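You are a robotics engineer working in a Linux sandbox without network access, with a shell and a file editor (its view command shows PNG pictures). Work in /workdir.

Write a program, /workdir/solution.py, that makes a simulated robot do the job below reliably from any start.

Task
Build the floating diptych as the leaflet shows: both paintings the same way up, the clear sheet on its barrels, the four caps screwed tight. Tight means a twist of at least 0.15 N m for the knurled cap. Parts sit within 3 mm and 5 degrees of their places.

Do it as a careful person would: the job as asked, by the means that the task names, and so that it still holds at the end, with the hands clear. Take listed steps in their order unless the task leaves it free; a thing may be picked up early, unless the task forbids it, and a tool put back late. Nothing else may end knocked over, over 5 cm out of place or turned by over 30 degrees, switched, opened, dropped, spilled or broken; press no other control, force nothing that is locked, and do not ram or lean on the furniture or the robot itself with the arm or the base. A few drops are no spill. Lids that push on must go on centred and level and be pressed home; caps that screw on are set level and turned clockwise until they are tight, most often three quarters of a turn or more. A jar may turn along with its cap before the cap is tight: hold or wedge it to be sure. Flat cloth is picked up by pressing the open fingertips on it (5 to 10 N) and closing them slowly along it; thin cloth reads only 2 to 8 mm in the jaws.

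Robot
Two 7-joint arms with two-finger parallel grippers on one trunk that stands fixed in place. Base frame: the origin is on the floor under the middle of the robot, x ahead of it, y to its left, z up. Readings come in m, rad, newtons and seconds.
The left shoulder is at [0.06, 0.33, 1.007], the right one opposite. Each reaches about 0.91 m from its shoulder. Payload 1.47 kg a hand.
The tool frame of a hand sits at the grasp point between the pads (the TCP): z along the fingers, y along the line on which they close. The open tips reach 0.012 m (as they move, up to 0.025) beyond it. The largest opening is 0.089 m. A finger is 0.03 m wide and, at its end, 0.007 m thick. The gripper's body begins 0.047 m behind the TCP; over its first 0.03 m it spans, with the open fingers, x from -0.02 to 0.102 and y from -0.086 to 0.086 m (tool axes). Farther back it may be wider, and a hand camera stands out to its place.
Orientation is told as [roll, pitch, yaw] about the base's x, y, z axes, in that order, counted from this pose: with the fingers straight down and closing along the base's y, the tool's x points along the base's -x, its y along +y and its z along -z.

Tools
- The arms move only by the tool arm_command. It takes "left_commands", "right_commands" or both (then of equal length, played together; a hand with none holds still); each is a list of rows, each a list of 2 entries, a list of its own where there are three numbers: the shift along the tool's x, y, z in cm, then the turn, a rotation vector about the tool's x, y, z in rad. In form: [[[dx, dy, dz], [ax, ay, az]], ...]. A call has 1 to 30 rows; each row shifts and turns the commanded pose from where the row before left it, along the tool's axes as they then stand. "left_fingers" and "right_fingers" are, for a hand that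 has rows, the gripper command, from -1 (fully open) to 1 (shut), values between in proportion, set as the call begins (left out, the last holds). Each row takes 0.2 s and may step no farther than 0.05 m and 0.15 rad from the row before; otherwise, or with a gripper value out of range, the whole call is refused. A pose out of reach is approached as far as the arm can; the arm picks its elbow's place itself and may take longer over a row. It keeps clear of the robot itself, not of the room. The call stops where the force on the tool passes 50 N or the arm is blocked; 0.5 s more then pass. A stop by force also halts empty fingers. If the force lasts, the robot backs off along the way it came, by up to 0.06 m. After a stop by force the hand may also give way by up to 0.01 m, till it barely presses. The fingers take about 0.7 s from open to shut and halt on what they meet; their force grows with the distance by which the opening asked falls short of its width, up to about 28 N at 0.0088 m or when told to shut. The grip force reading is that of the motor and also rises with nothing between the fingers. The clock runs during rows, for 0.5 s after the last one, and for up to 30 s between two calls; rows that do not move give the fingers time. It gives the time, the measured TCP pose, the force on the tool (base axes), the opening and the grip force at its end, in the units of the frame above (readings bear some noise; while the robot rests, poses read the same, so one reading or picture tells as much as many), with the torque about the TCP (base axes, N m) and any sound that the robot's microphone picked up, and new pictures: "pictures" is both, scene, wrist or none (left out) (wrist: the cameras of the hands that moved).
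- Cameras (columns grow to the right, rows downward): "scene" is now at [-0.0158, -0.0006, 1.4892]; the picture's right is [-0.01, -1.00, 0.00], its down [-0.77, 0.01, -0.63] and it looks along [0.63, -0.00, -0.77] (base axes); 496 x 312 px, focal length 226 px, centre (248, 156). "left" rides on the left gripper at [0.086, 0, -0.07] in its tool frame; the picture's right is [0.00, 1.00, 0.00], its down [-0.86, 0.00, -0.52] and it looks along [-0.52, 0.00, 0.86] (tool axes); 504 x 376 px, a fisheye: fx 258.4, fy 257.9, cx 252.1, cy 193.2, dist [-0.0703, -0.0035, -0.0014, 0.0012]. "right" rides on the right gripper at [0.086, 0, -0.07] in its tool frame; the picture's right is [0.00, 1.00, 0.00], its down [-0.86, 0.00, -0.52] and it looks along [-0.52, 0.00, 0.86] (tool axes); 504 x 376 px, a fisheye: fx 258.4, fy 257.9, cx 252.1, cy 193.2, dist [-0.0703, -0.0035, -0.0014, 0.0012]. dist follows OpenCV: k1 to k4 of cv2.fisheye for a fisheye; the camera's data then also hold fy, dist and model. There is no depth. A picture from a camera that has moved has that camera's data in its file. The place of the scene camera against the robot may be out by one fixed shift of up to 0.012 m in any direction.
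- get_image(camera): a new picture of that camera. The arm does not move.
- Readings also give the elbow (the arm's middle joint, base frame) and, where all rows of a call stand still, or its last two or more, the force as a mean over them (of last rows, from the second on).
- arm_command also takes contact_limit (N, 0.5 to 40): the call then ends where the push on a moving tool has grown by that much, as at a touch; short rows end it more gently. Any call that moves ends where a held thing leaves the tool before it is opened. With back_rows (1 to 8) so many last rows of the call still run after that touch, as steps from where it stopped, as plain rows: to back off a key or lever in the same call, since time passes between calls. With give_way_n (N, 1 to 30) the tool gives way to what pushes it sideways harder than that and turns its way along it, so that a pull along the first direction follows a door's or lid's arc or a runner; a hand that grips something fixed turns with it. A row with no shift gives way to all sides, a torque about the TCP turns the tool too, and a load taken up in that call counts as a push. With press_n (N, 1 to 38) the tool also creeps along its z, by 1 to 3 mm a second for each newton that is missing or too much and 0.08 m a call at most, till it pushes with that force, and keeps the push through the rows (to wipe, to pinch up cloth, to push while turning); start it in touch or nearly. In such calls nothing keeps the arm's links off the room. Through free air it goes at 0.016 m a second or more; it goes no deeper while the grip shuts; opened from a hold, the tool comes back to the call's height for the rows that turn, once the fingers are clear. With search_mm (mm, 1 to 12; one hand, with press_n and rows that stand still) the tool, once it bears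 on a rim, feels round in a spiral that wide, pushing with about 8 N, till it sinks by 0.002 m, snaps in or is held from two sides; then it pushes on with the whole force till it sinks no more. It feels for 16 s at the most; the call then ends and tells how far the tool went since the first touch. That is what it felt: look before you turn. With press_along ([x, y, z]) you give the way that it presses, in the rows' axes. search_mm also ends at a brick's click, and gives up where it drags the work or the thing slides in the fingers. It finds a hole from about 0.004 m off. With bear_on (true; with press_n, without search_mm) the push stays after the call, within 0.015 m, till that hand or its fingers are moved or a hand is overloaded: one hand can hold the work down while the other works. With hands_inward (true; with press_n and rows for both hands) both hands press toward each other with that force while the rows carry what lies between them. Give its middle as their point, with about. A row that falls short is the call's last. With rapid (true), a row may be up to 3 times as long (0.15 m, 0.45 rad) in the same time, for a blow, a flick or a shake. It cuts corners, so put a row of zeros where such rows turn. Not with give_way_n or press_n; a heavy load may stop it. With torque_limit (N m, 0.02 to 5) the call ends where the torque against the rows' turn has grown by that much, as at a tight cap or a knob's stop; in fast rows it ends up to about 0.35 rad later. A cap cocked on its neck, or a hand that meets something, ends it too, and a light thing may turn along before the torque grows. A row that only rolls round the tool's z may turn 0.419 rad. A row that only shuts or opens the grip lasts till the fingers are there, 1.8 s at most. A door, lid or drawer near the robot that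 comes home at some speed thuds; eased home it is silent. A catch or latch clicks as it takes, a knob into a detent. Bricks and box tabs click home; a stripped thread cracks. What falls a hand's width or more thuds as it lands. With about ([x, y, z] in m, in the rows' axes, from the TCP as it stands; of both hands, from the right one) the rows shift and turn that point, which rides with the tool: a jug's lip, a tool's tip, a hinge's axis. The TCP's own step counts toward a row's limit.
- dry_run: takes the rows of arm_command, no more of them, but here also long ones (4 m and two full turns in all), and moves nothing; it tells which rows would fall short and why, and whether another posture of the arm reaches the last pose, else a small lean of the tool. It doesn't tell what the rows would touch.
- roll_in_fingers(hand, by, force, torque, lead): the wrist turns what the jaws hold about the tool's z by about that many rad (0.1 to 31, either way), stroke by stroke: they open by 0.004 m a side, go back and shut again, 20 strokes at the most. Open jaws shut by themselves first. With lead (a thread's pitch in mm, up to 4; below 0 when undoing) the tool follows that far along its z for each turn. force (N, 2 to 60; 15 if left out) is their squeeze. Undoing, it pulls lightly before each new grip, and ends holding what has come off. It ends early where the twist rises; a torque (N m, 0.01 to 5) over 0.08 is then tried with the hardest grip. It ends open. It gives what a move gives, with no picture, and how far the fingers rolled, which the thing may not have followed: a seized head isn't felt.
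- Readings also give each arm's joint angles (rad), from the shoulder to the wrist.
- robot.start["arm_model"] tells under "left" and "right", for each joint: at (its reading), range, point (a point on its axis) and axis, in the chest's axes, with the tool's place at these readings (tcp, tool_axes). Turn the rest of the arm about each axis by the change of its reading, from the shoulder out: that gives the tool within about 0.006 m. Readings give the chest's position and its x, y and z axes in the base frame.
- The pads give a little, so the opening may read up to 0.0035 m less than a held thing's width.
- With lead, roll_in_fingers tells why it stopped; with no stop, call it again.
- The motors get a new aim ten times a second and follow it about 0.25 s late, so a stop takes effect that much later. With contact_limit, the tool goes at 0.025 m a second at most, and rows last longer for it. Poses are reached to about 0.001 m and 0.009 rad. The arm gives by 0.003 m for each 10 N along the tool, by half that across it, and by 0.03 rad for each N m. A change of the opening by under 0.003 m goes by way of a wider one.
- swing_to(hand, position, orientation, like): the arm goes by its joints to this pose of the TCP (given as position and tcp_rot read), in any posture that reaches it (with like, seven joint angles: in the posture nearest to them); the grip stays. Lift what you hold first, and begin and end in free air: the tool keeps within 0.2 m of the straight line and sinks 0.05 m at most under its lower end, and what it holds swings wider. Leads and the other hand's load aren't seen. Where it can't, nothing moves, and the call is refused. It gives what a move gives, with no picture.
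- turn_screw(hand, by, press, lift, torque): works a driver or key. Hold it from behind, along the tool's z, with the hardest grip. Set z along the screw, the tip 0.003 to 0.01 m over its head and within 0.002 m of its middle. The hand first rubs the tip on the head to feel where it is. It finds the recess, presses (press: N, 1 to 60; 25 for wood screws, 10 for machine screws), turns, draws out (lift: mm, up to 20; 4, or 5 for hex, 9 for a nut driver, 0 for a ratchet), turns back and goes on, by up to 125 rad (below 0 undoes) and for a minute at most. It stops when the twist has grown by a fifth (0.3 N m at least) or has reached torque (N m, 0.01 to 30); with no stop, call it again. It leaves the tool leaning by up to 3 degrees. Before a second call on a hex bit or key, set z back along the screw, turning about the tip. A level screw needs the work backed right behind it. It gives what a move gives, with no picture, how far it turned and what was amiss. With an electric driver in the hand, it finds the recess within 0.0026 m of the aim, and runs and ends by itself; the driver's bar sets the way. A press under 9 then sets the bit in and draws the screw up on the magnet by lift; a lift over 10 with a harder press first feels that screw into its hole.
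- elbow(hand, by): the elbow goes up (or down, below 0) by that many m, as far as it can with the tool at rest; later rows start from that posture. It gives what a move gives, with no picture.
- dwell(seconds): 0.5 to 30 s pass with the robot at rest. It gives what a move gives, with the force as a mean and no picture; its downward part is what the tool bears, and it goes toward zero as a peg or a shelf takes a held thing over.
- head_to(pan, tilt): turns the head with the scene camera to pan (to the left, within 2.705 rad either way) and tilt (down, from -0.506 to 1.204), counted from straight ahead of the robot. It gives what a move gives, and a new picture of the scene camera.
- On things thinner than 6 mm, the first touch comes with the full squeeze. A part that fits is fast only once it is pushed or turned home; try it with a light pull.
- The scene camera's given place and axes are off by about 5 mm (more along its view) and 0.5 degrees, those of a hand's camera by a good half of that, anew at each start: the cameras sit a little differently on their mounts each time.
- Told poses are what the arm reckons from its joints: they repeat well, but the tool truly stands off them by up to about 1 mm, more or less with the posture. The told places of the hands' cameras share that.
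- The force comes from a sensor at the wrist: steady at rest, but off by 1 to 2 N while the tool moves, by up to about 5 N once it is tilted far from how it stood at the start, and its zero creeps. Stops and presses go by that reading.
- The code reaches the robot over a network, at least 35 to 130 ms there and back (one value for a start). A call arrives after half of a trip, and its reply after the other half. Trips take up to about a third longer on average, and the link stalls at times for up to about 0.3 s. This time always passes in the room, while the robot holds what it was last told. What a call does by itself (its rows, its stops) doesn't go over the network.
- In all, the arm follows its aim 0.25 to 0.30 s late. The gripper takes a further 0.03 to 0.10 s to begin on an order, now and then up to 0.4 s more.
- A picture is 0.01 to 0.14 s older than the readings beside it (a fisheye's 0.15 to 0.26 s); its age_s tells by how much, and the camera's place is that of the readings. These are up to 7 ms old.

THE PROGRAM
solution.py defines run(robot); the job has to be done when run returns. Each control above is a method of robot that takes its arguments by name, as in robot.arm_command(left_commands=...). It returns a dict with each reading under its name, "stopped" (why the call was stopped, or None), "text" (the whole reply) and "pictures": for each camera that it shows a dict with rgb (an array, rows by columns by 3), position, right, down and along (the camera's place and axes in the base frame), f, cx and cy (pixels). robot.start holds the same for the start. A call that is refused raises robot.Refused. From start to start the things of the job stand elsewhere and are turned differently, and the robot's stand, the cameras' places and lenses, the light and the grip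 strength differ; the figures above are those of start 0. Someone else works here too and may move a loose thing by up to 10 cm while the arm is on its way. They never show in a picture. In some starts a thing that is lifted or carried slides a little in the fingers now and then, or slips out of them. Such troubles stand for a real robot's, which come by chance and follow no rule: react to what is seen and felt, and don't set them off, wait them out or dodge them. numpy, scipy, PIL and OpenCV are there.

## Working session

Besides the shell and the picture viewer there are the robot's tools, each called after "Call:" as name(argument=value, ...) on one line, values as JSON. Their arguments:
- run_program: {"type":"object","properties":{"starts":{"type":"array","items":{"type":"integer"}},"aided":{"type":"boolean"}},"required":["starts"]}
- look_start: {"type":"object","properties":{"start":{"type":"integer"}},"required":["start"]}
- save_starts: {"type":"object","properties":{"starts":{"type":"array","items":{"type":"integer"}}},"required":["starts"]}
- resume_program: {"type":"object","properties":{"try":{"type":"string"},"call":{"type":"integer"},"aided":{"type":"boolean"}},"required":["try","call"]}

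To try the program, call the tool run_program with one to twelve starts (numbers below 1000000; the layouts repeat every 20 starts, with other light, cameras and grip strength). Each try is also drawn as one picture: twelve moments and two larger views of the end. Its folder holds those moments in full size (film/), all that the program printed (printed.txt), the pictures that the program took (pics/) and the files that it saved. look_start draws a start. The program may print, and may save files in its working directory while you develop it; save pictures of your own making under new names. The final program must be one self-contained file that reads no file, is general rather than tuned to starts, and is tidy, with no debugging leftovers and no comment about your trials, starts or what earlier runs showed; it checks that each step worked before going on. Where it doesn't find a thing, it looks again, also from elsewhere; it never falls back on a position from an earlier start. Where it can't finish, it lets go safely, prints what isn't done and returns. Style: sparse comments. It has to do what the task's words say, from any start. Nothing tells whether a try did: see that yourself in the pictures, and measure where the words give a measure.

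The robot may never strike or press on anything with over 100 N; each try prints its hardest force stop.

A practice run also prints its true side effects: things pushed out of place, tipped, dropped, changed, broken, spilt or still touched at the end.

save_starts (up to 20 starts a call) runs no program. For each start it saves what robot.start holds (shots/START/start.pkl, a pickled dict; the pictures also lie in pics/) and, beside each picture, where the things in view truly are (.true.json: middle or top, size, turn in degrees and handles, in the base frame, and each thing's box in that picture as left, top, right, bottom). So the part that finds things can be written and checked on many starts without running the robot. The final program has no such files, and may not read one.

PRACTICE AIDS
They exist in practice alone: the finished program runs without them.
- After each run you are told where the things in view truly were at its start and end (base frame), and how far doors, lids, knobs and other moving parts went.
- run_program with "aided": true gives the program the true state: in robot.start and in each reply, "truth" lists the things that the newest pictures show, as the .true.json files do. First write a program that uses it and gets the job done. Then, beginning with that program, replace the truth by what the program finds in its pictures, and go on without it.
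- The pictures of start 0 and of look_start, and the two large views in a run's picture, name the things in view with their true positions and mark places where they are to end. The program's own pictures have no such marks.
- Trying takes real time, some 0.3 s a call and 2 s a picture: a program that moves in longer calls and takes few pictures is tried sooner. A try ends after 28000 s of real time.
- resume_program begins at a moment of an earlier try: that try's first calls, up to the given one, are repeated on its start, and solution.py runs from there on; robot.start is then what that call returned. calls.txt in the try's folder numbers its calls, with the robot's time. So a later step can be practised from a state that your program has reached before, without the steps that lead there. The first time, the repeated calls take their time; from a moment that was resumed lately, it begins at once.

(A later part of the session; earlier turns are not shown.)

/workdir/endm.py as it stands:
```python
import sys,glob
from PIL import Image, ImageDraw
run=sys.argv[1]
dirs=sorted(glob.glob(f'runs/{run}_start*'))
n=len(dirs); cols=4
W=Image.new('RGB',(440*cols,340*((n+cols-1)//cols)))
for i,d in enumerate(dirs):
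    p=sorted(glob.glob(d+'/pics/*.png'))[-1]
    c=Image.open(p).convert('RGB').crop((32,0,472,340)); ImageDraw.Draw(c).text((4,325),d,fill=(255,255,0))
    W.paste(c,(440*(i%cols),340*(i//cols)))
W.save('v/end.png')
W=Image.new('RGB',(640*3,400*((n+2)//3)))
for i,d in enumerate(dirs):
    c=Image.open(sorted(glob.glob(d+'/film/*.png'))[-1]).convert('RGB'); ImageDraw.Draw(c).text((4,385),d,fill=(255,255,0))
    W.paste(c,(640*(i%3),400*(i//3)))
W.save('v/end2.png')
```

```bash
cd /workdir && ls runs/034_start152/pics/*.png | sed -n 16,30p; python - <<'EOF'
from PIL import Image, ImageDraw
import glob
ps=[p for p in sorted(glob.glob('runs/034_start152/pics/*.png')) if 56<=int(p.split('/')[-1][:3])<=80][:6]
W=Image.new('RGB',(504*3,376*2))
for i,p in enumerate(ps):
    c=Image.open(p).convert('RGB'); ImageDraw.Draw(c).text((4,360),p,fill=(255,255,0)); W.paste(c,(504*(i%3),376*(i//3)))
W.save('v/a.png')
EOF
```

```text
runs/034_start152/pics/045_right.png
runs/034_start152/pics/048_right.png
runs/034_start152/pics/050_right.png
runs/034_start152/pics/052_right.png
runs/034_start152/pics/055_right.png
runs/034_start152/pics/058_right.png
runs/034_start152/pics/066_right.png
runs/034_start152/pics/069_right.png
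runs/034_start152/pics/074_right.png
runs/034_start152/pics/078_right.png
runs/034_start152/pics/085_right.png
runs/034_start152/pics/089_right.png
runs/034_start152/pics/094_right.png
runs/034_start152/pics/097_right.png
runs/034_start152/pics/104_right.png
```

View /workdir/v/a.png

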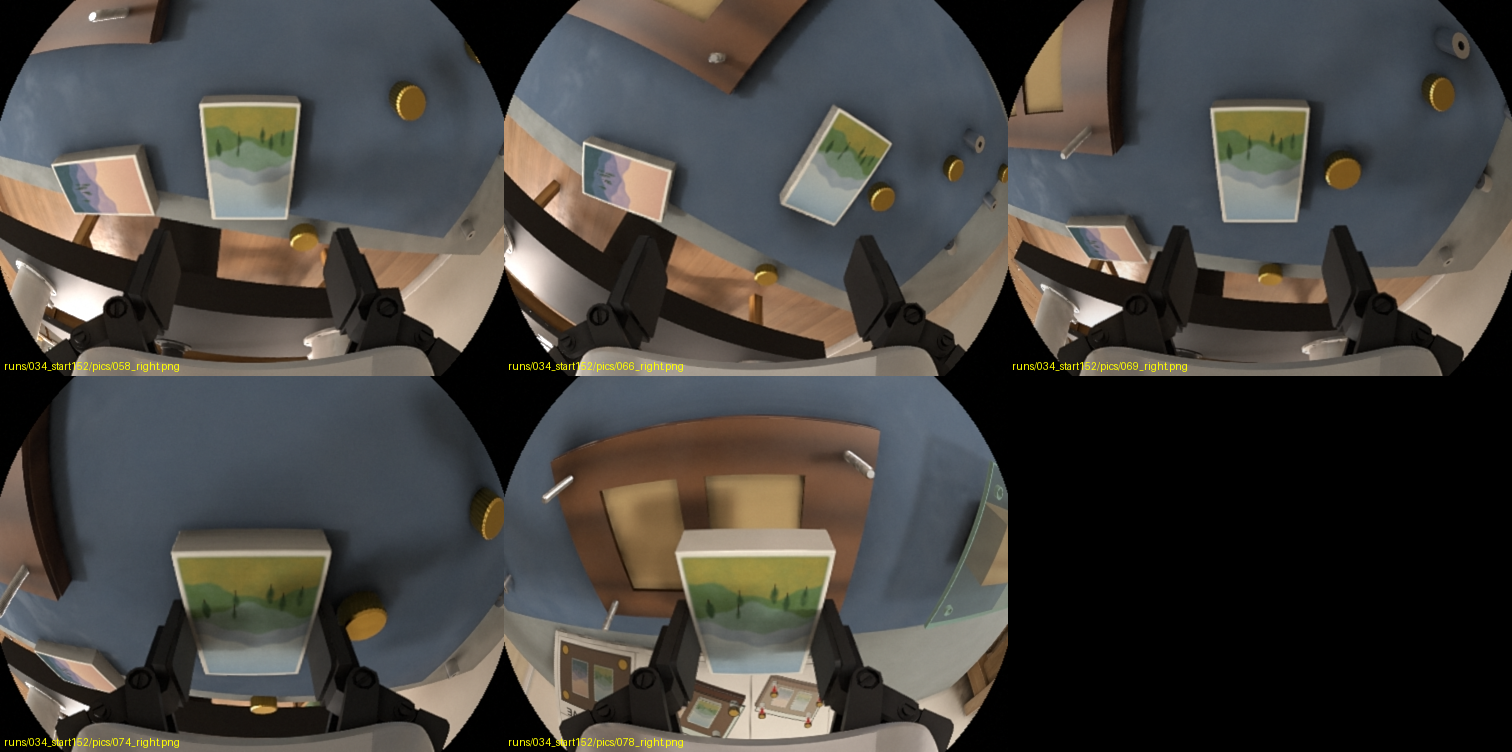

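Call:
run_program(starts=[153,154,155,156,157,158,159,160,162,167,170,181])

```text
start 153: the program ran to its end; ended at 891 s after 294 calls; force stops 0; side effects: none; picture: runs/035_start153/film.png
truly, at the start (base frame, m): summer painting middle [0.696, -0.257, 0.753], turned -99.0 degrees; evening painting middle [0.411, -0.445, 0.752], turned 91.0 degrees; clear cover sheet middle [0.525, 0.32, 0.796], turned -90.0 degrees; spacer barrel middle [0.643, -0.346, 0.76], turned 58.0 degrees; spacer barrel middle [0.418, 0.026, 0.76], turned 17.0 degrees; spacer barrel middle [0.63, -0.463, 0.751], turned 134.0 degrees; spacer barrel middle [0.464, -0.256, 0.76], turned -66.0 degrees; knurled cap middle [0.759, -0.335, 0.747], turned -169.0 degrees; knurled cap middle [0.37, -0.122, 0.756], turned 33.0 degrees; knurled cap middle [0.345, -0.34, 0.756], turned -60.0 degrees; knurled cap middle [0.81, -0.369, 0.747], turned -47.0 degrees; blue work board middle [0.505, 0.02, 0.767], turned -90.0 degrees; walnut plaque middle [0.535, 0.02, 0.774], turned -90.0 degrees; diptych leaflet middle [0.786, 0.077, 0.873], turned -89.0 degrees
truly, at the end (base frame, m): summer painting middle [0.535, 0.058, 0.77], turned -90.0 degrees; evening painting middle [0.535, -0.016, 0.77], turned -90.0 degrees; clear cover sheet middle [0.535, 0.021, 0.791], turned -90.0 degrees; spacer barrel middle [0.476, 0.112, 0.778], turned 117.0 degrees; spacer barrel middle [0.474, -0.068, 0.778], turned 46.0 degrees; spacer barrel middle [0.596, 0.111, 0.778], turned -144.0 degrees; spacer barrel middle [0.594, -0.069, 0.778], turned -21.0 degrees; knurled cap middle [0.476, 0.112, 0.8], turned -145.0 degrees; knurled cap middle [0.595, -0.069, 0.8], turned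 15.0 degrees; knurled cap middle [0.596, 0.111, 0.8], turned 17.0 degrees; knurled cap middle [0.475, -0.068, 0.8], turned -52.0 degrees
Trouble with setting the evening painting: stopped in row 25 (right hand): the held thing left the tool; the commanded pose is now the measured one.
The diptych is built.

start 154: the program ran to its end; ended at 880 s after 306 calls; force stops 0; side effects: none; picture: runs/035_start154/film.png
truly, at the start (base frame, m): summer painting middle [0.4, -0.117, 0.756], turned -111.0 degrees; evening painting middle [0.394, 0.022, 0.756], turned -96.0 degrees; clear cover sheet middle [0.525, 0.37, 0.796], turned -90.0 degrees; spacer barrel middle [0.47, -0.336, 0.76], turned 13.0 degrees; spacer barrel middle [0.714, -0.281, 0.751], turned -137.0 degrees; spacer barrel middle [0.641, -0.02, 0.76], turned -90.0 degrees; spacer barrel middle [0.432, -0.207, 0.76], turned -72.0 degrees; knurled cap middle [0.36, -0.203, 0.756], turned -60.0 degrees; knurled cap middle [0.335, -0.256, 0.754], turned 4.0 degrees; knurled cap middle [0.599, -0.171, 0.756], turned -162.0 degrees; knurled cap middle [0.401, -0.328, 0.756], turned -65.0 degrees; walnut plaque middle [0.535, 0.07, 0.774], turned -90.0 degrees; blue work board middle [0.505, 0.07, 0.767], turned -90.0 degrees
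truly, at the end (base frame, m): summer painting middle [0.533, 0.11, 0.77], turned -90.0 degrees; evening painting middle [0.533, 0.036, 0.77], turned -90.0 degrees; clear cover sheet middle [0.533, 0.072, 0.791], turned -89.0 degrees; spacer barrel middle [0.593, -0.017, 0.778], turned 29.0 degrees; spacer barrel middle [0.473, 0.163, 0.778], turned -47.0 degrees; spacer barrel middle [0.473, -0.017, 0.778], turned 121.0 degrees; spacer barrel middle [0.593, 0.163, 0.778], turned -59.0 degrees; knurled cap middle [0.472, 0.163, 0.8], turned -51.0 degrees; knurled cap middle [0.473, -0.017, 0.8], turned 24.0 degrees; knurled cap middle [0.592, 0.163, 0.8], turned -178.0 degrees; knurled cap middle [0.593, -0.017, 0.8], turned -85.0 degrees
Trouble with setting the summer painting: the fingers missed the summer painting.
The diptych is built.

start 155: the program ran to its end; ended at 863 s after 286 calls; force stops 0; side effects: none; picture: runs/035_start155/film.png
truly, at the start (base frame, m): summer painting middle [0.279, -0.05, 0.756], turned 17.0 degrees; evening painting middle [0.278, 0.115, 0.756], turned -107.0 degrees; clear cover sheet middle [0.425, 0.42, 0.796], turned -90.0 degrees; spacer barrel middle [0.653, -0.131, 0.751], turned -102.0 degrees; spacer barrel middle [0.212, -0.186, 0.751], turned 116.0 degrees; spacer barrel middle [0.545, 0.009, 0.76], turned 154.0 degrees; spacer barrel middle [0.312, 0.033, 0.76], turned 110.0 degrees; knurled cap middle [0.559, -0.315, 0.756], turned 113.0 degrees; knurled cap middle [0.28, -0.303, 0.756], turned -13.0 degrees; knurled cap middle [0.383, -0.314, 0.756], turned -112.0 degrees; knurled cap middle [0.451, -0.079, 0.756], turned 124.0 degrees; walnut plaque middle [0.435, 0.12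, 0.774], turned -90.0 degrees; blue work board middle [0.405, 0.12, 0.767], turned -90.0 degrees; diptych leaflet middle [0.711, 0.18, 0.873], turned -97.0 degrees
truly, at the end (base frame, m): summer painting middle [0.433, 0.155, 0.77], turned -90.0 degrees; evening painting middle [0.434, 0.081, 0.77], turned -90.0 degrees; clear cover sheet middle [0.434, 0.118, 0.791], turned -90.0 degrees; spacer barrel middle [0.494, 0.029, 0.778], turned -42.0 degrees; spacer barrel middle [0.373, 0.209, 0.778], turned 147.0 degrees; spacer barrel middle [0.374, 0.028, 0.778], turned 35.0 degrees; spacer barrel middle [0.493, 0.209, 0.778], turned 125.0 degrees; knurled cap middle [0.374, 0.028, 0.8], turned 138.0 degrees; knurled cap middle [0.493, 0.209, 0.8], turned -2.0 degrees; knurled cap middle [0.373, 0.208, 0.8], turned -71.0 degrees; knurled cap middle [0.494, 0.029, 0.8], turned 89.0 degrees
Trouble with setting the summer painting: the summer painting slipped out.
The diptych is built.

start 156: the program ran to its end; ended at 804 s after 276 calls; force stops 0; side effects: none; picture: runs/035_start156/film.png
truly, at the start (base frame, m): summer painting middle [0.411, -0.188, 0.756], turned 61.0 degrees; evening painting middle [0.568, -0.465, 0.756], turned 63.0 degrees; clear cover sheet middle [0.575, 0.27, 0.796], turned -90.0 degrees; spacer barrel middle [0.594, -0.267, 0.76], turned -99.0 degrees; spacer barrel middle [0.443, -0.446, 0.76], turned -85.0 degrees; spacer barrel middle [0.527, -0.358, 0.76], turned 65.0 degrees; spacer barrel middle [0.485, -0.356, 0.76], turned 117.0 degrees; knurled cap middle [0.53, -0.231, 0.756], turned 160.0 degrees; knurled cap middle [0.823, -0.431, 0.747], turned 10.0 degrees; knurled cap middle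 [0.666, -0.323, 0.756], turned -23.0 degrees; knurled cap middle [0.674, -0.256, 0.756], turned 157.0 degrees; blue work board middle [0.555, -0.03, 0.767], turned -90.0 degrees; walnut plaque middle [0.585, -0.03, 0.774], turned -90.0 degrees
truly, at the end (base frame, m): summer painting middle [0.585, 0.008, 0.77], turned -90.0 degrees; evening painting middle [0.584, -0.066, 0.77], turned -90.0 degrees; clear cover sheet middle [0.584, -0.03, 0.791], turned -91.0 degrees; spacer barrel middle [0.644, -0.12, 0.778], turned -85.0 degrees; spacer barrel middle [0.524, -0.119, 0.778], turned -26.0 degrees; spacer barrel middle [0.525, 0.061, 0.778], turned 95.0 degrees; spacer barrel middle [0.645, 0.06, 0.778], turned 146.0 degrees; knurled cap middle [0.525, 0.061, 0.8], turned -173.0 degrees; knurled cap middle [0.524, -0.119, 0.8], turned 22.0 degrees; knurled cap middle [0.645, 0.06, 0.8], turned -41.0 degrees; knurled cap middle [0.644, -0.12, 0.8], turned -175.0 degrees
The diptych is built.

start 157: the program ran to its end; ended at 800 s after 266 calls; force stops 0; side effects: none; picture: runs/035_start157/film.png
truly, at the start (base frame, m): summer painting middle [0.337, -0.327, 0.756], turned 175.0 degrees; evening painting middle [0.509, -0.423, 0.756], turned 80.0 degrees; clear cover sheet middle [0.525, 0.32, 0.796], turned -90.0 degrees; spacer barrel middle [0.757, -0.344, 0.751], turned 103.0 degrees; spacer barrel middle [0.646, -0.272, 0.76], turned -29.0 degrees; spacer barrel middle [0.35, -0.149, 0.76], turned 119.0 degrees; spacer barrel middle [0.391, -0.2, 0.76], turned 157.0 degrees; knurled cap middle [0.343, -0.093, 0.756], turned -142.0 degrees; knurled cap middle [0.411, -0.114, 0.756], turned -112.0 degrees; knurled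 cap middle [0.602, -0.344, 0.756], turned -175.0 degrees; knurled cap middle [0.56, -0.205, 0.756], turned 92.0 degrees; blue work board middle [0.505, 0.02, 0.767], turned -90.0 degrees; walnut plaque middle [0.535, 0.02, 0.774], turned -90.0 degrees
truly, at the end (base frame, m): summer painting middle [0.535, 0.057, 0.77], turned -91.0 degrees; evening painting middle [0.534, -0.017, 0.77], turned -90.0 degrees; clear cover sheet middle [0.535, 0.019, 0.791], turned -90.0 degrees; spacer barrel middle [0.475, -0.07, 0.778], turned 177.0 degrees; spacer barrel middle [0.476, 0.11, 0.778], turned 16.0 degrees; spacer barrel middle [0.595, 0.11, 0.778], turned 104.0 degrees; spacer barrel middle [0.594, -0.07, 0.778], turned 172.0 degrees; knurled cap middle [0.475, 0.11, 0.8], turned -128.0 degrees; knurled cap middle [0.595, -0.071, 0.8], turned -116.0 degrees; knurled cap middle [0.595, 0.109, 0.8], turned -164.0 degrees; knurled cap middle [0.475, -0.07, 0.8], turned 75.0 degrees
The diptych is built.

start 158: the program ran to its end; ended at 900 s after 304 calls; force stops 0; side effects: none; picture: runs/035_start158/film.png
truly, at the start (base frame, m): summer painting middle [0.381, 0.039, 0.756], turned 98.0 degrees; evening painting middle [0.596, -0.098, 0.756], turned 0.0 degrees; clear cover sheet middle [0.525, 0.42, 0.796], turned -90.0 degrees; spacer barrel middle [0.584, -0.202, 0.76], turned -61.0 degrees; spacer barrel middle [0.668, -0.302, 0.76], turned 3.0 degrees; spacer barrel middle [0.648, -0.17, 0.76], turned 73.0 degrees; spacer barrel middle [0.438, -0.231, 0.76], turned 114.0 degrees; knurled cap middle [0.605, -0.301, 0.756], turned 35.0 degrees; knurled cap middle [0.354, -0.096, 0.756], turned -170.0 degrees; knurled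 cap middle [0.518, -0.294, 0.756], turned 143.0 degrees; knurled cap middle [0.45, -0.306, 0.756], turned 12.0 degrees; walnut plaque middle [0.535, 0.12, 0.774], turned -90.0 degrees; blue work board middle [0.505, 0.12, 0.767], turned -90.0 degrees; diptych leaflet middle [0.793, 0.132, 0.873], turned -89.0 degrees
truly, at the end (base frame, m): summer painting middle [0.536, 0.156, 0.77], turned -89.0 degrees; evening painting middle [0.537, 0.082, 0.77], turned -89.0 degrees; clear cover sheet middle [0.536, 0.119, 0.791], turned -89.0 degrees; spacer barrel middle [0.477, 0.029, 0.778], turned 11.0 degrees; spacer barrel middle [0.595, 0.211, 0.778], turned 34.0 degrees; spacer barrel middle [0.475, 0.209, 0.778], turned 104.0 degrees; spacer barrel middle [0.597, 0.03, 0.778], turned 108.0 degrees; knurled cap middle [0.477, 0.028, 0.8], turned 172.0 degrees; knurled cap middle [0.595, 0.21, 0.8], turned 173.0 degrees; knurled cap middle [0.475, 0.208, 0.8], turned 38.0 degrees
Trouble with setting barrel 2: stopped in row 9 (right hand): the held thing left the tool; the commanded pose is now the measured one.
Trouble with setting barrel 4: stopped in row 10 (right hand): the held thing left the tool; the commanded pose is now the measured one.
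The diptych is built.

start 159: the program ran to its end; ended at 961 s after 344 calls; force stops 0; side effects: none; picture: runs/035_start159/film.png
truly, at the start (base frame, m): summer painting middle [0.422, -0.11, 0.756], turned 113.0 degrees; evening painting middle [0.662, -0.18, 0.756], turned -122.0 degrees; clear cover sheet middle [0.575, 0.32, 0.796], turned -90.0 degrees; spacer barrel middle [0.455, 0.017, 0.76], turned -37.0 degrees; spacer barrel middle [0.688, -0.342, 0.76], turned 175.0 degrees; spacer barrel middle [0.689, 0.031, 0.76], turned -79.0 degrees; spacer barrel middle [0.361, -0.173, 0.749], turned -96.0 degrees; knurled cap middle [0.771, -0.293, 0.747], turned -27.0 degrees; knurled cap middle [0.384, -0.229, 0.753], turned 87.0 degrees; knurled cap middle [0.57, -0.289, 0.756], turned 32.0 degrees; knurled cap middle [0.552, -0.427, 0.753], turned 25.0 degrees; blue work board middle [0.555, 0.02, 0.767], turned -90.0 degrees; walnut plaque middle [0.585, 0.02, 0.774], turned -90.0 degrees
truly, at the end (base frame, m): summer painting middle [0.583, 0.059, 0.77], turned -89.0 degrees; evening painting middle [0.584, -0.015, 0.77], turned -90.0 degrees; clear cover sheet middle [0.584, 0.022, 0.791], turned -90.0 degrees; spacer barrel middle [0.644, 0.112, 0.778], turned -51.0 degrees; spacer barrel middle [0.523, 0.112, 0.778], turned -50.0 degrees; spacer barrel middle [0.643, -0.068, 0.778], turned -48.0 degrees; spacer barrel middle [0.524, -0.068, 0.778], turned 177.0 degrees; knurled cap middle [0.523, 0.112, 0.8], turned -16.0 degrees; knurled cap middle [0.524, -0.068, 0.8], turned 101.0 degrees; knurled cap middle [0.643, 0.112, 0.8], turned 46.0 degrees; knurled cap middle [0.644, -0.068, 0.8], turned -32.0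 degrees
Trouble with setting barrel 4: stopped in row 12 (right hand): the held thing left the tool; the commanded pose is now the measured one.
The diptych is built.

start 160: the program ran to its end; ended at 931 s after 327 calls; force stops 0; side effects: none; picture: runs/035_start160/film.png
truly, at the start (base frame, m): summer painting middle [0.487, 0.153, 0.756], turned -51.0 degrees; evening painting middle [0.675, -0.17, 0.756], turned -90.0 degrees; clear cover sheet middle [0.625, 0.32, 0.796], turned -90.0 degrees; spacer barrel middle [0.713, -0.491, 0.751], turned 164.0 degrees; spacer barrel middle [0.463, -0.055, 0.76], turned 145.0 degrees; spacer barrel middle [0.794, -0.33, 0.749], turned 93.0 degrees; spacer barrel middle [0.696, -0.325, 0.76], turned -179.0 degrees; knurled cap middle [0.497, -0.113, 0.756], turned -62.0 degrees; knurled cap middle [0.433, -0.22, 0.753], turned -61.0 degrees; knurled cap middle [0.497, -0.464, 0.747], turned 152.0 degrees; knurled cap middle [0.777, -0.256, 0.753], turned -141.0 degrees; blue work board middle [0.605, 0.02, 0.767], turned -90.0 degrees; walnut plaque middle [0.635, 0.02, 0.774], turned -90.0 degrees
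truly, at the end (base frame, m): summer painting middle [0.634, 0.058, 0.77], turned -90.0 degrees; evening painting middle [0.634, -0.017, 0.77], turned -89.0 degrees; clear cover sheet middle [0.635, 0.02, 0.791], turned -90.0 degrees; spacer barrel middle [0.694, 0.112, 0.778], turned -165.0 degrees; spacer barrel middle [0.695, -0.068, 0.778], turned 126.0 degrees; spacer barrel middle [0.576, -0.069, 0.778], turned -44.0 degrees; spacer barrel middle [0.574, 0.111, 0.778], turned 165.0 degrees; knurled cap middle [0.694, 0.111, 0.8], turned -111.0 degrees; knurled cap middle [0.574, 0.11, 0.8], turned -30.0 degrees; knurled cap middle [0.695, -0.069, 0.8], turned 179.0 degrees; knurled cap middle [0.575, -0.07, 0.8], turned -112.0 degrees
The diptych is built.

start 162: the program ran to its end; ended at 833 s after 280 calls; force stops 0; side effects: none; picture: runs/035_start162/film.png
truly, at the start (base frame, m): summer painting middle [0.474, -0.213, 0.756], turned -5.0 degrees; evening painting middle [0.751, -0.274, 0.753], turned -151.0 degrees; clear cover sheet middle [0.575, 0.32, 0.796], turned -90.0 degrees; spacer barrel middle [0.396, -0.326, 0.76], turned 96.0 degrees; spacer barrel middle [0.416, 0.001, 0.76], turned -155.0 degrees; spacer barrel middle [0.473, -0.046, 0.76], turned 137.0 degrees; spacer barrel middle [0.504, -0.358, 0.76], turned 64.0 degrees; knurled cap middle [0.665, -0.178, 0.756], turned -40.0 degrees; knurled cap middle [0.665, -0.416, 0.756], turned 62.0 degrees; knurled cap middle [0.672, -0.284, 0.756], turned 84.0 degrees; knurled cap middle [0.541, -0.401, 0.756], turned 145.0 degrees; blue work board middle [0.555, 0.02, 0.767], turned -90.0 degrees; walnut plaque middle [0.585, 0.02, 0.774], turned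 -90.0 degrees
truly, at the end (base frame, m): summer painting middle [0.584, 0.057, 0.77], turned -90.0 degrees; evening painting middle [0.584, -0.016, 0.77], turned -90.0 degrees; clear cover sheet middle [0.584, 0.021, 0.791], turned -90.0 degrees; spacer barrel middle [0.644, 0.111, 0.778], turned 140.0 degrees; spacer barrel middle [0.524, 0.11, 0.778], turned -128.0 degrees; spacer barrel middle [0.525, -0.07, 0.778], turned 170.0 degrees; spacer barrel middle [0.644, -0.069, 0.778], turned 108.0 degrees; knurled cap middle [0.524, 0.11, 0.8], turned -44.0 degrees; knurled cap middle [0.525, -0.07, 0.8], turned 149.0 degrees; knurled cap middle [0.644, 0.111, 0.8], turned 159.0 degrees
The diptych is built.

start 167: the program ran to its end; ended at 875 s after 286 calls; force stops 0; side effects: none; picture: runs/035_start167/film.png
truly, at the start (base frame, m): summer painting middle [0.402, -0.081, 0.756], turned 12.0 degrees; evening painting middle [0.61, -0.127, 0.753], turned 109.0 degrees; clear cover sheet middle [0.425, 0.42, 0.796], turned -90.0 degrees; spacer barrel middle [0.52, -0.288, 0.76], turned 152.0 degrees; spacer barrel middle [0.244, -0.135, 0.76], turned -147.0 degrees; spacer barrel middle [0.303, 0.104, 0.76], turned -130.0 degrees; spacer barrel middle [0.448, -0.279, 0.76], turned -84.0 degrees; knurled cap middle [0.407, -0.211, 0.756], turned -79.0 degrees; knurled cap middle [0.226, -0.058, 0.747], turned -50.0 degrees; knurled cap middle [0.317, -0.24, 0.756], turned 124.0 degrees; knurled cap middle [0.568, -0.278, 0.756], turned -29.0 degrees; walnut plaque middle [0.435, 0.12, 0.774], turned -90.0 degrees; blue work board middle [0.405, 0.12, 0.767], turned -90.0 degrees; diptych leaflet middle [0.713, 0.193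, 0.873], turned -86.0 degrees
truly, at the end (base frame, m): summer painting middle [0.436, 0.157, 0.77], turned -90.0 degrees; evening painting middle [0.435, 0.083, 0.77], turned -91.0 degrees; clear cover sheet middle [0.436, 0.12, 0.791], turned -90.0 degrees; spacer barrel middle [0.374, 0.03, 0.778], turned -136.0 degrees; spacer barrel middle [0.377, 0.21, 0.778], turned -148.0 degrees; spacer barrel middle [0.496, 0.209, 0.778], turned -161.0 degrees; spacer barrel middle [0.495, 0.029, 0.778], turned -26.0 degrees; knurled cap middle [0.497, 0.209, 0.8], turned -80.0 degrees; knurled cap middle [0.375, 0.03, 0.8], turned -22.0 degrees; knurled cap middle [0.377, 0.21, 0.8], turned 128.0 degrees; knurled cap middle [0.495, 0.029, 0.8], turned -1.0 degrees
The diptych is built.

start 170: the program ran to its end; ended at 908 s after 303 calls; force stops 0; side effects: none; picture: runs/035_start170/film.png
truly, at the start (base frame, m): summer painting middle [0.526, -0.07, 0.756], turned 18.0 degrees; evening painting middle [0.617, -0.395, 0.747], turned 77.0 degrees; clear cover sheet middle [0.575, 0.42, 0.796], turned -90.0 degrees; spacer barrel middle [0.774, -0.245, 0.751], turned 49.0 degrees; spacer barrel middle [0.516, -0.363, 0.751], turned -160.0 degrees; spacer barrel middle [0.451, -0.05, 0.76], turned 138.0 degrees; spacer barrel middle [0.82, -0.133, 0.751], turned 90.0 degrees; knurled cap middle [0.444, -0.371, 0.747], turned 70.0 degrees; knurled cap middle [0.555, -0.272, 0.756], turned -117.0 degrees; knurled cap middle [0.393, -0.214, 0.756], turned 40.0 degrees; knurled cap middle [0.409, -0.101, 0.756], turned -162.0 degrees; blue work board middle [0.555, 0.12, 0.767], turned -90.0 degrees; walnut plaque middle [0.585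, 0.12, 0.774], turned -90.0 degrees
truly, at the end (base frame, m): summer painting middle [0.585, 0.158, 0.77], turned -89.0 degrees; evening painting middle [0.585, 0.084, 0.77], turned -90.0 degrees; clear cover sheet middle [0.585, 0.122, 0.791], turned -90.0 degrees; spacer barrel middle [0.646, 0.032, 0.778], turned -114.0 degrees; spacer barrel middle [0.525, 0.212, 0.778], turned 138.0 degrees; spacer barrel middle [0.526, 0.032, 0.778], turned 120.0 degrees; knurled cap middle [0.645, 0.212, 0.8], turned -89.0 degrees; knurled cap middle [0.525, 0.211, 0.8], turned 65.0 degrees; knurled cap middle [0.646, 0.032, 0.8], turned -178.0 degrees
The diptych is built.

start 181: the program ran to its end; ended at 843 s after 290 calls; force stops 0; side effects: none; picture: runs/035_start181/film.png
truly, at the start (base frame, m): summer painting middle [0.381, -0.274, 0.756], turned -52.0 degrees; evening painting middle [0.725, -0.136, 0.747], turned -53.0 degrees; clear cover sheet middle [0.525, 0.42, 0.796], turned -90.0 degrees; spacer barrel middle [0.621, -0.075, 0.76], turned 155.0 degrees; spacer barrel middle [0.648, 0.027, 0.76], turned 105.0 degrees; spacer barrel middle [0.657, -0.276, 0.76], turned 66.0 degrees; spacer barrel middle [0.54, -0.072, 0.76], turned 45.0 degrees; knurled cap middle [0.43, -0.375, 0.747], turned -83.0 degrees; knurled cap middle [0.426, 0.003, 0.756], turned -65.0 degrees; knurled cap middle [0.348, -0.091, 0.756], turned 50.0 degrees; knurled cap middle [0.601, -0.328, 0.753], turned -151.0 degrees; blue work board middle [0.505, 0.12, 0.767], turned -90.0 degrees; walnut plaque middle [0.535, 0.12, 0.774], turned -90.0 degrees
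truly, at the end (base frame, m): summer painting middle [0.535, 0.157, 0.77], turned -90.0 degrees; evening painting middle [0.535, 0.083, 0.77], turned -90.0 degrees; clear cover sheet middle [0.535, 0.12, 0.791], turned -90.0 degrees; spacer barrel middle [0.474, 0.21, 0.778], turned 142.0 degrees; spacer barrel middle [0.476, 0.031, 0.778], turned -14.0 degrees; spacer barrel middle [0.596, 0.031, 0.778], turned 103.0 degrees; spacer barrel middle [0.594, 0.211, 0.778], turned 60.0 degrees; knurled cap middle [0.476, 0.03, 0.8], turned -72.0 degrees; knurled cap middle [0.594, 0.211, 0.8], turned -52.0 degrees; knurled cap middle [0.596, 0.031, 0.8], turned -15.0 degrees; knurled cap middle [0.474, 0.21, 0.8], turned 155.0 degrees
Trouble with screwing on cap 2: the fingers missed the cap.
The diptych is built.
```

```bash
cd /workdir && python endm.py 035 && cmp solution.py runs/035_start181/solution.py && cmp solution.py runs/034_start142/solution.py && echo same && cat runs/03[45]_start*/printed.txt | grep -c "is built" && grep -H Trouble runs/03[45]_start*/printed.txt | cut -c1-150; grep -n "open(\|pickle\|import os\|truth\|log(" solution.py; grep -n "#" solution.py | cut -c1-140
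python - <<'EOF'
from PIL import Image, ImageDraw
import glob
runs=['034_start142','035_start158','035_start162','035_start170']
W=Image.new('RGB',(480*4,360))
for i,r in enumerate(runs):
    c=Image.open(sorted(glob.glob(f'runs/{r}/film/*.png'))[-1]).convert('RGB').crop((230,140,390,260)).resize((480,360),Image.LANCZOS); ImageDraw.Draw(c).text((4,345),r,fill=(255,255,0)); W.paste(c,(480*i,0))
W.save('v/a.png')
EOF
```

```text
same
24
runs/034_start142/printed.txt:Trouble with screwing on cap 2: the cap slipped out.
runs/034_start143/printed.txt:Trouble with setting barrel 4: the barrel slipped out.
runs/034_start147/printed.txt:Trouble with setting barrel 3: stopped in row 12 (right hand): the held thing left the tool; the commanded pose is now t
runs/034_start148/printed.txt:Trouble with screwing on cap 3: the fingers missed the cap.
runs/034_start150/printed.txt:Trouble with setting the evening painting: stopped in row 30 (right hand): the held thing left the tool; the commanded p
runs/034_start152/printed.txt:Trouble with setting the summer painting: the fingers missed the summer painting.
runs/034_start152/printed.txt:Trouble with setting barrel 3: stopped in row 10 (right hand): the held thing left the tool; the commanded pose is now t
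runs/034_start161/printed.txt:Trouble with setting the summer painting: the summer painting slipped out.
runs/034_start161/printed.txt:Trouble with setting barrel 4: the barrel slipped out.
runs/035_start153/printed.txt:Trouble with setting the evening painting: stopped in row 25 (right hand): the held thing left the tool; the commanded p
runs/035_start154/printed.txt:Trouble with setting the summer painting: the fingers missed the summer painting.
runs/035_start155/printed.txt:Trouble with setting the summer painting: the summer painting slipped out.
runs/035_start158/printed.txt:Trouble with setting barrel 2: stopped in row 9 (right hand): the held thing left the tool; the commanded pose is now th
runs/035_start158/printed.txt:Trouble with setting barrel 4: stopped in row 10 (right hand): the held thing left the tool; the commanded pose is now t
runs/035_start159/printed.txt:Trouble with setting barrel 4: stopped in row 12 (right hand): the held thing left the tool; the commanded pose is now t
runs/035_start181/printed.txt:Trouble with screwing on cap 2: the fingers missed the cap.
609:    red, _, blue = np.log(colours[0].T + 3)
616:    shades = np.log(view.sample(view.project(face.at(circles)))[0] @ LIGHT + 10)
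641:        red, green, blue = np.log(np.median(colours[0], 0) + 3)
23:# The kit, in metres. Boxes are given by half sizes; the plaque's x points to the paintings' skies.
61:# ---------------------------------------------------------------- geometry
187:# ---------------------------------------------------------------- pictures
257:# ---------------------------------------------------------------- fitting outlines
432:# ---------------------------------------------------------------- the things' outlines
650:# ---------------------------------------------------------------- what lies where
912:            # The hand's told height errs more in some postures of the arm.
921:# ---------------------------------------------------------------- the arms
1135:# ---------------------------------------------------------------- the job
1279:    # -------- getting bearings
1412:    # -------- picking up
1648:    # -------- building in
1686:            # Off centre, the cap tells how high it stands on the stud's tip.
1737:    # -------- the sheet
1856:    # -------- the caps
```

View /workdir/v/end.png

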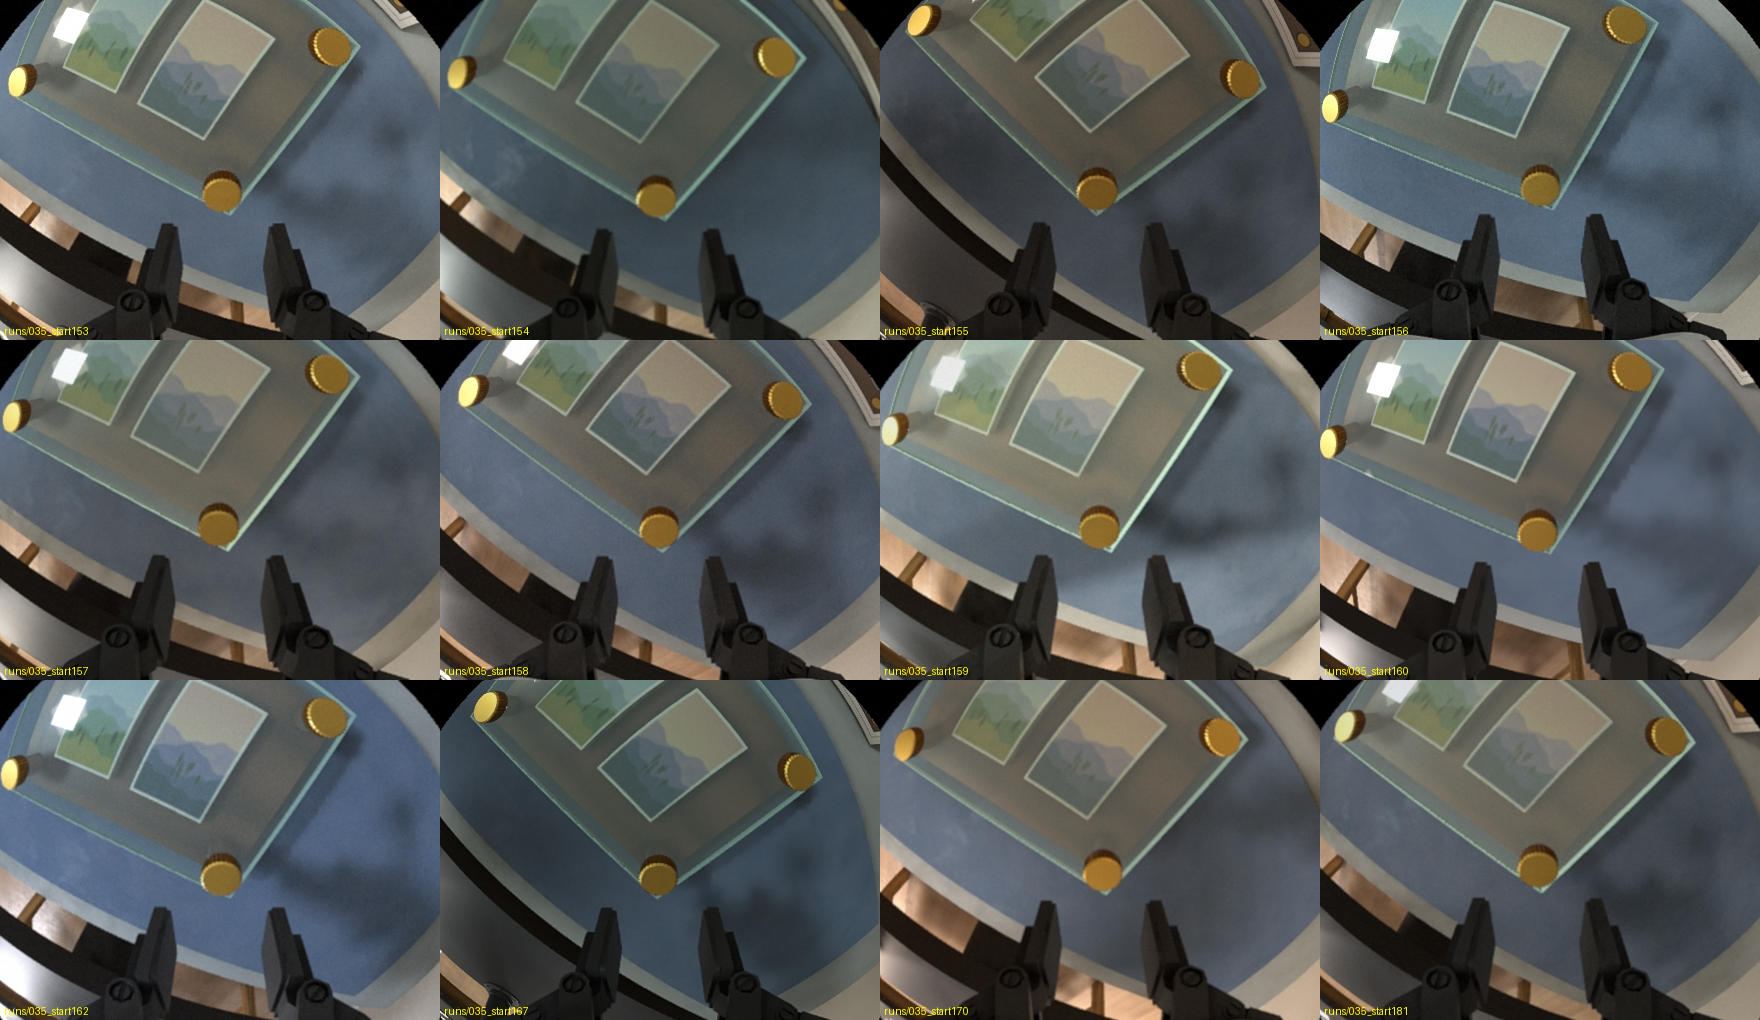

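View /workdir/v/end2.png

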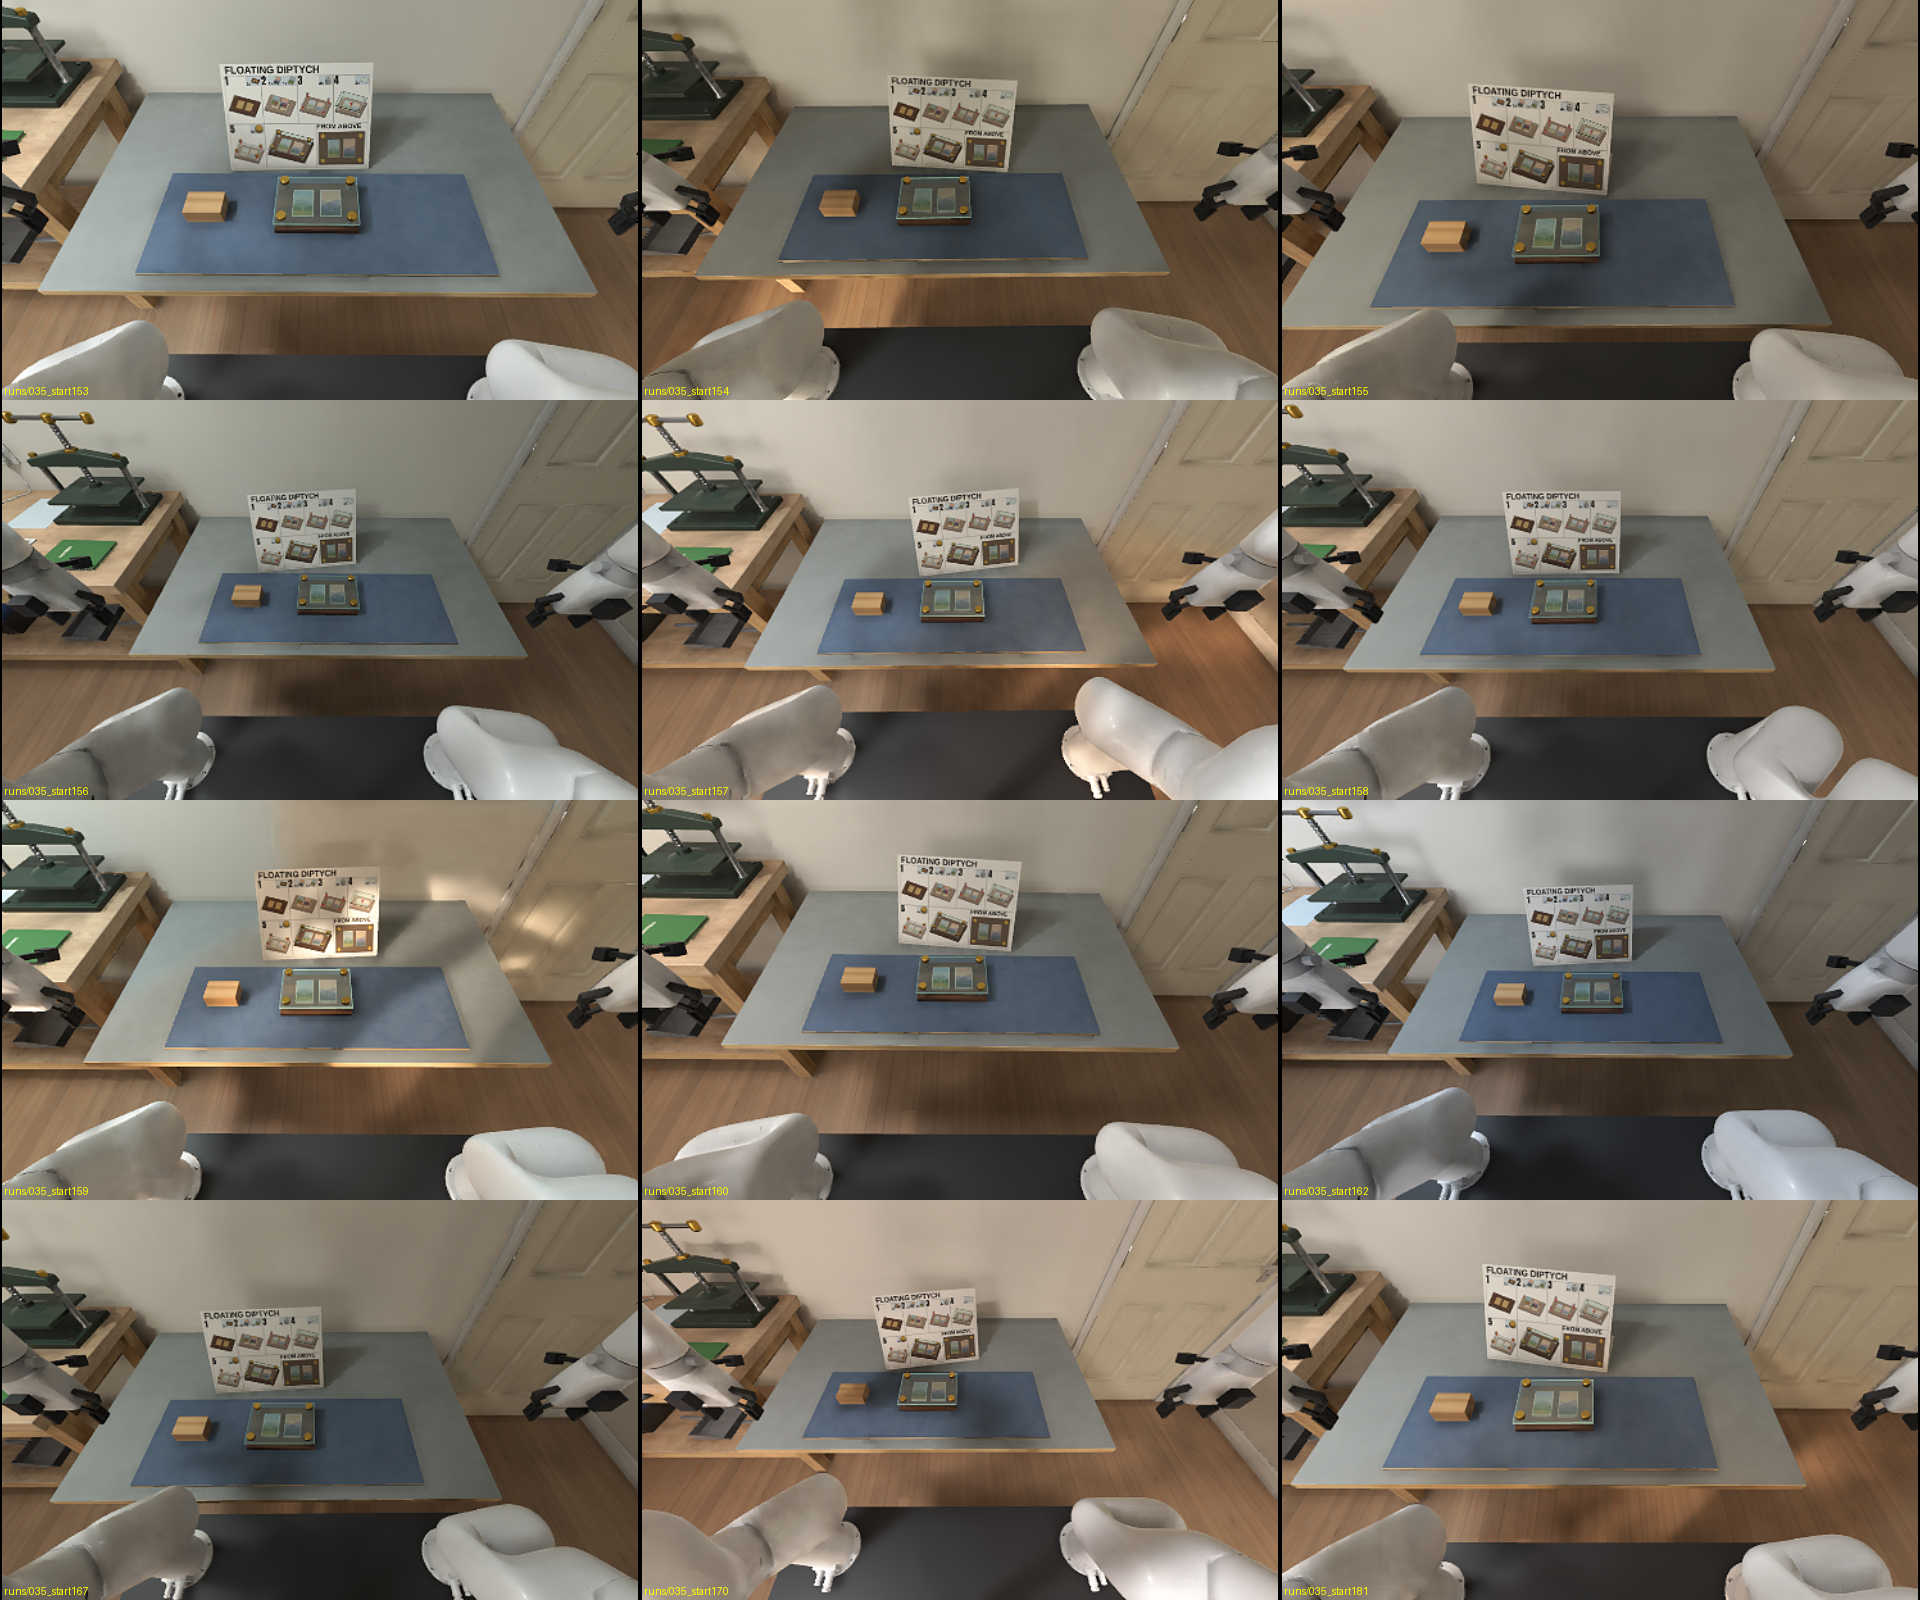

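View /workdir/v/a.png

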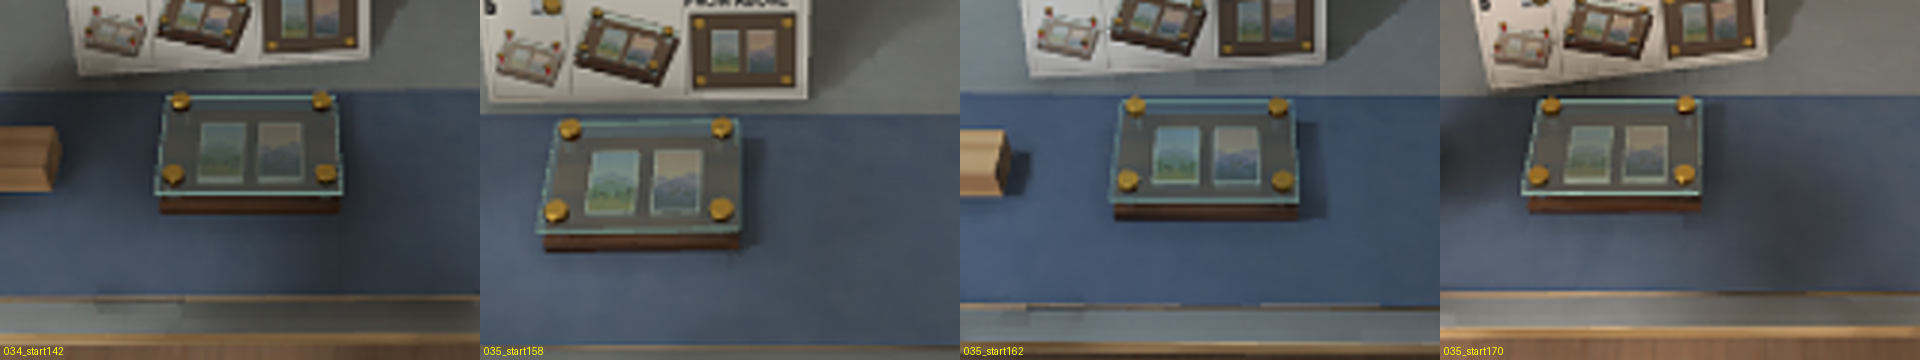

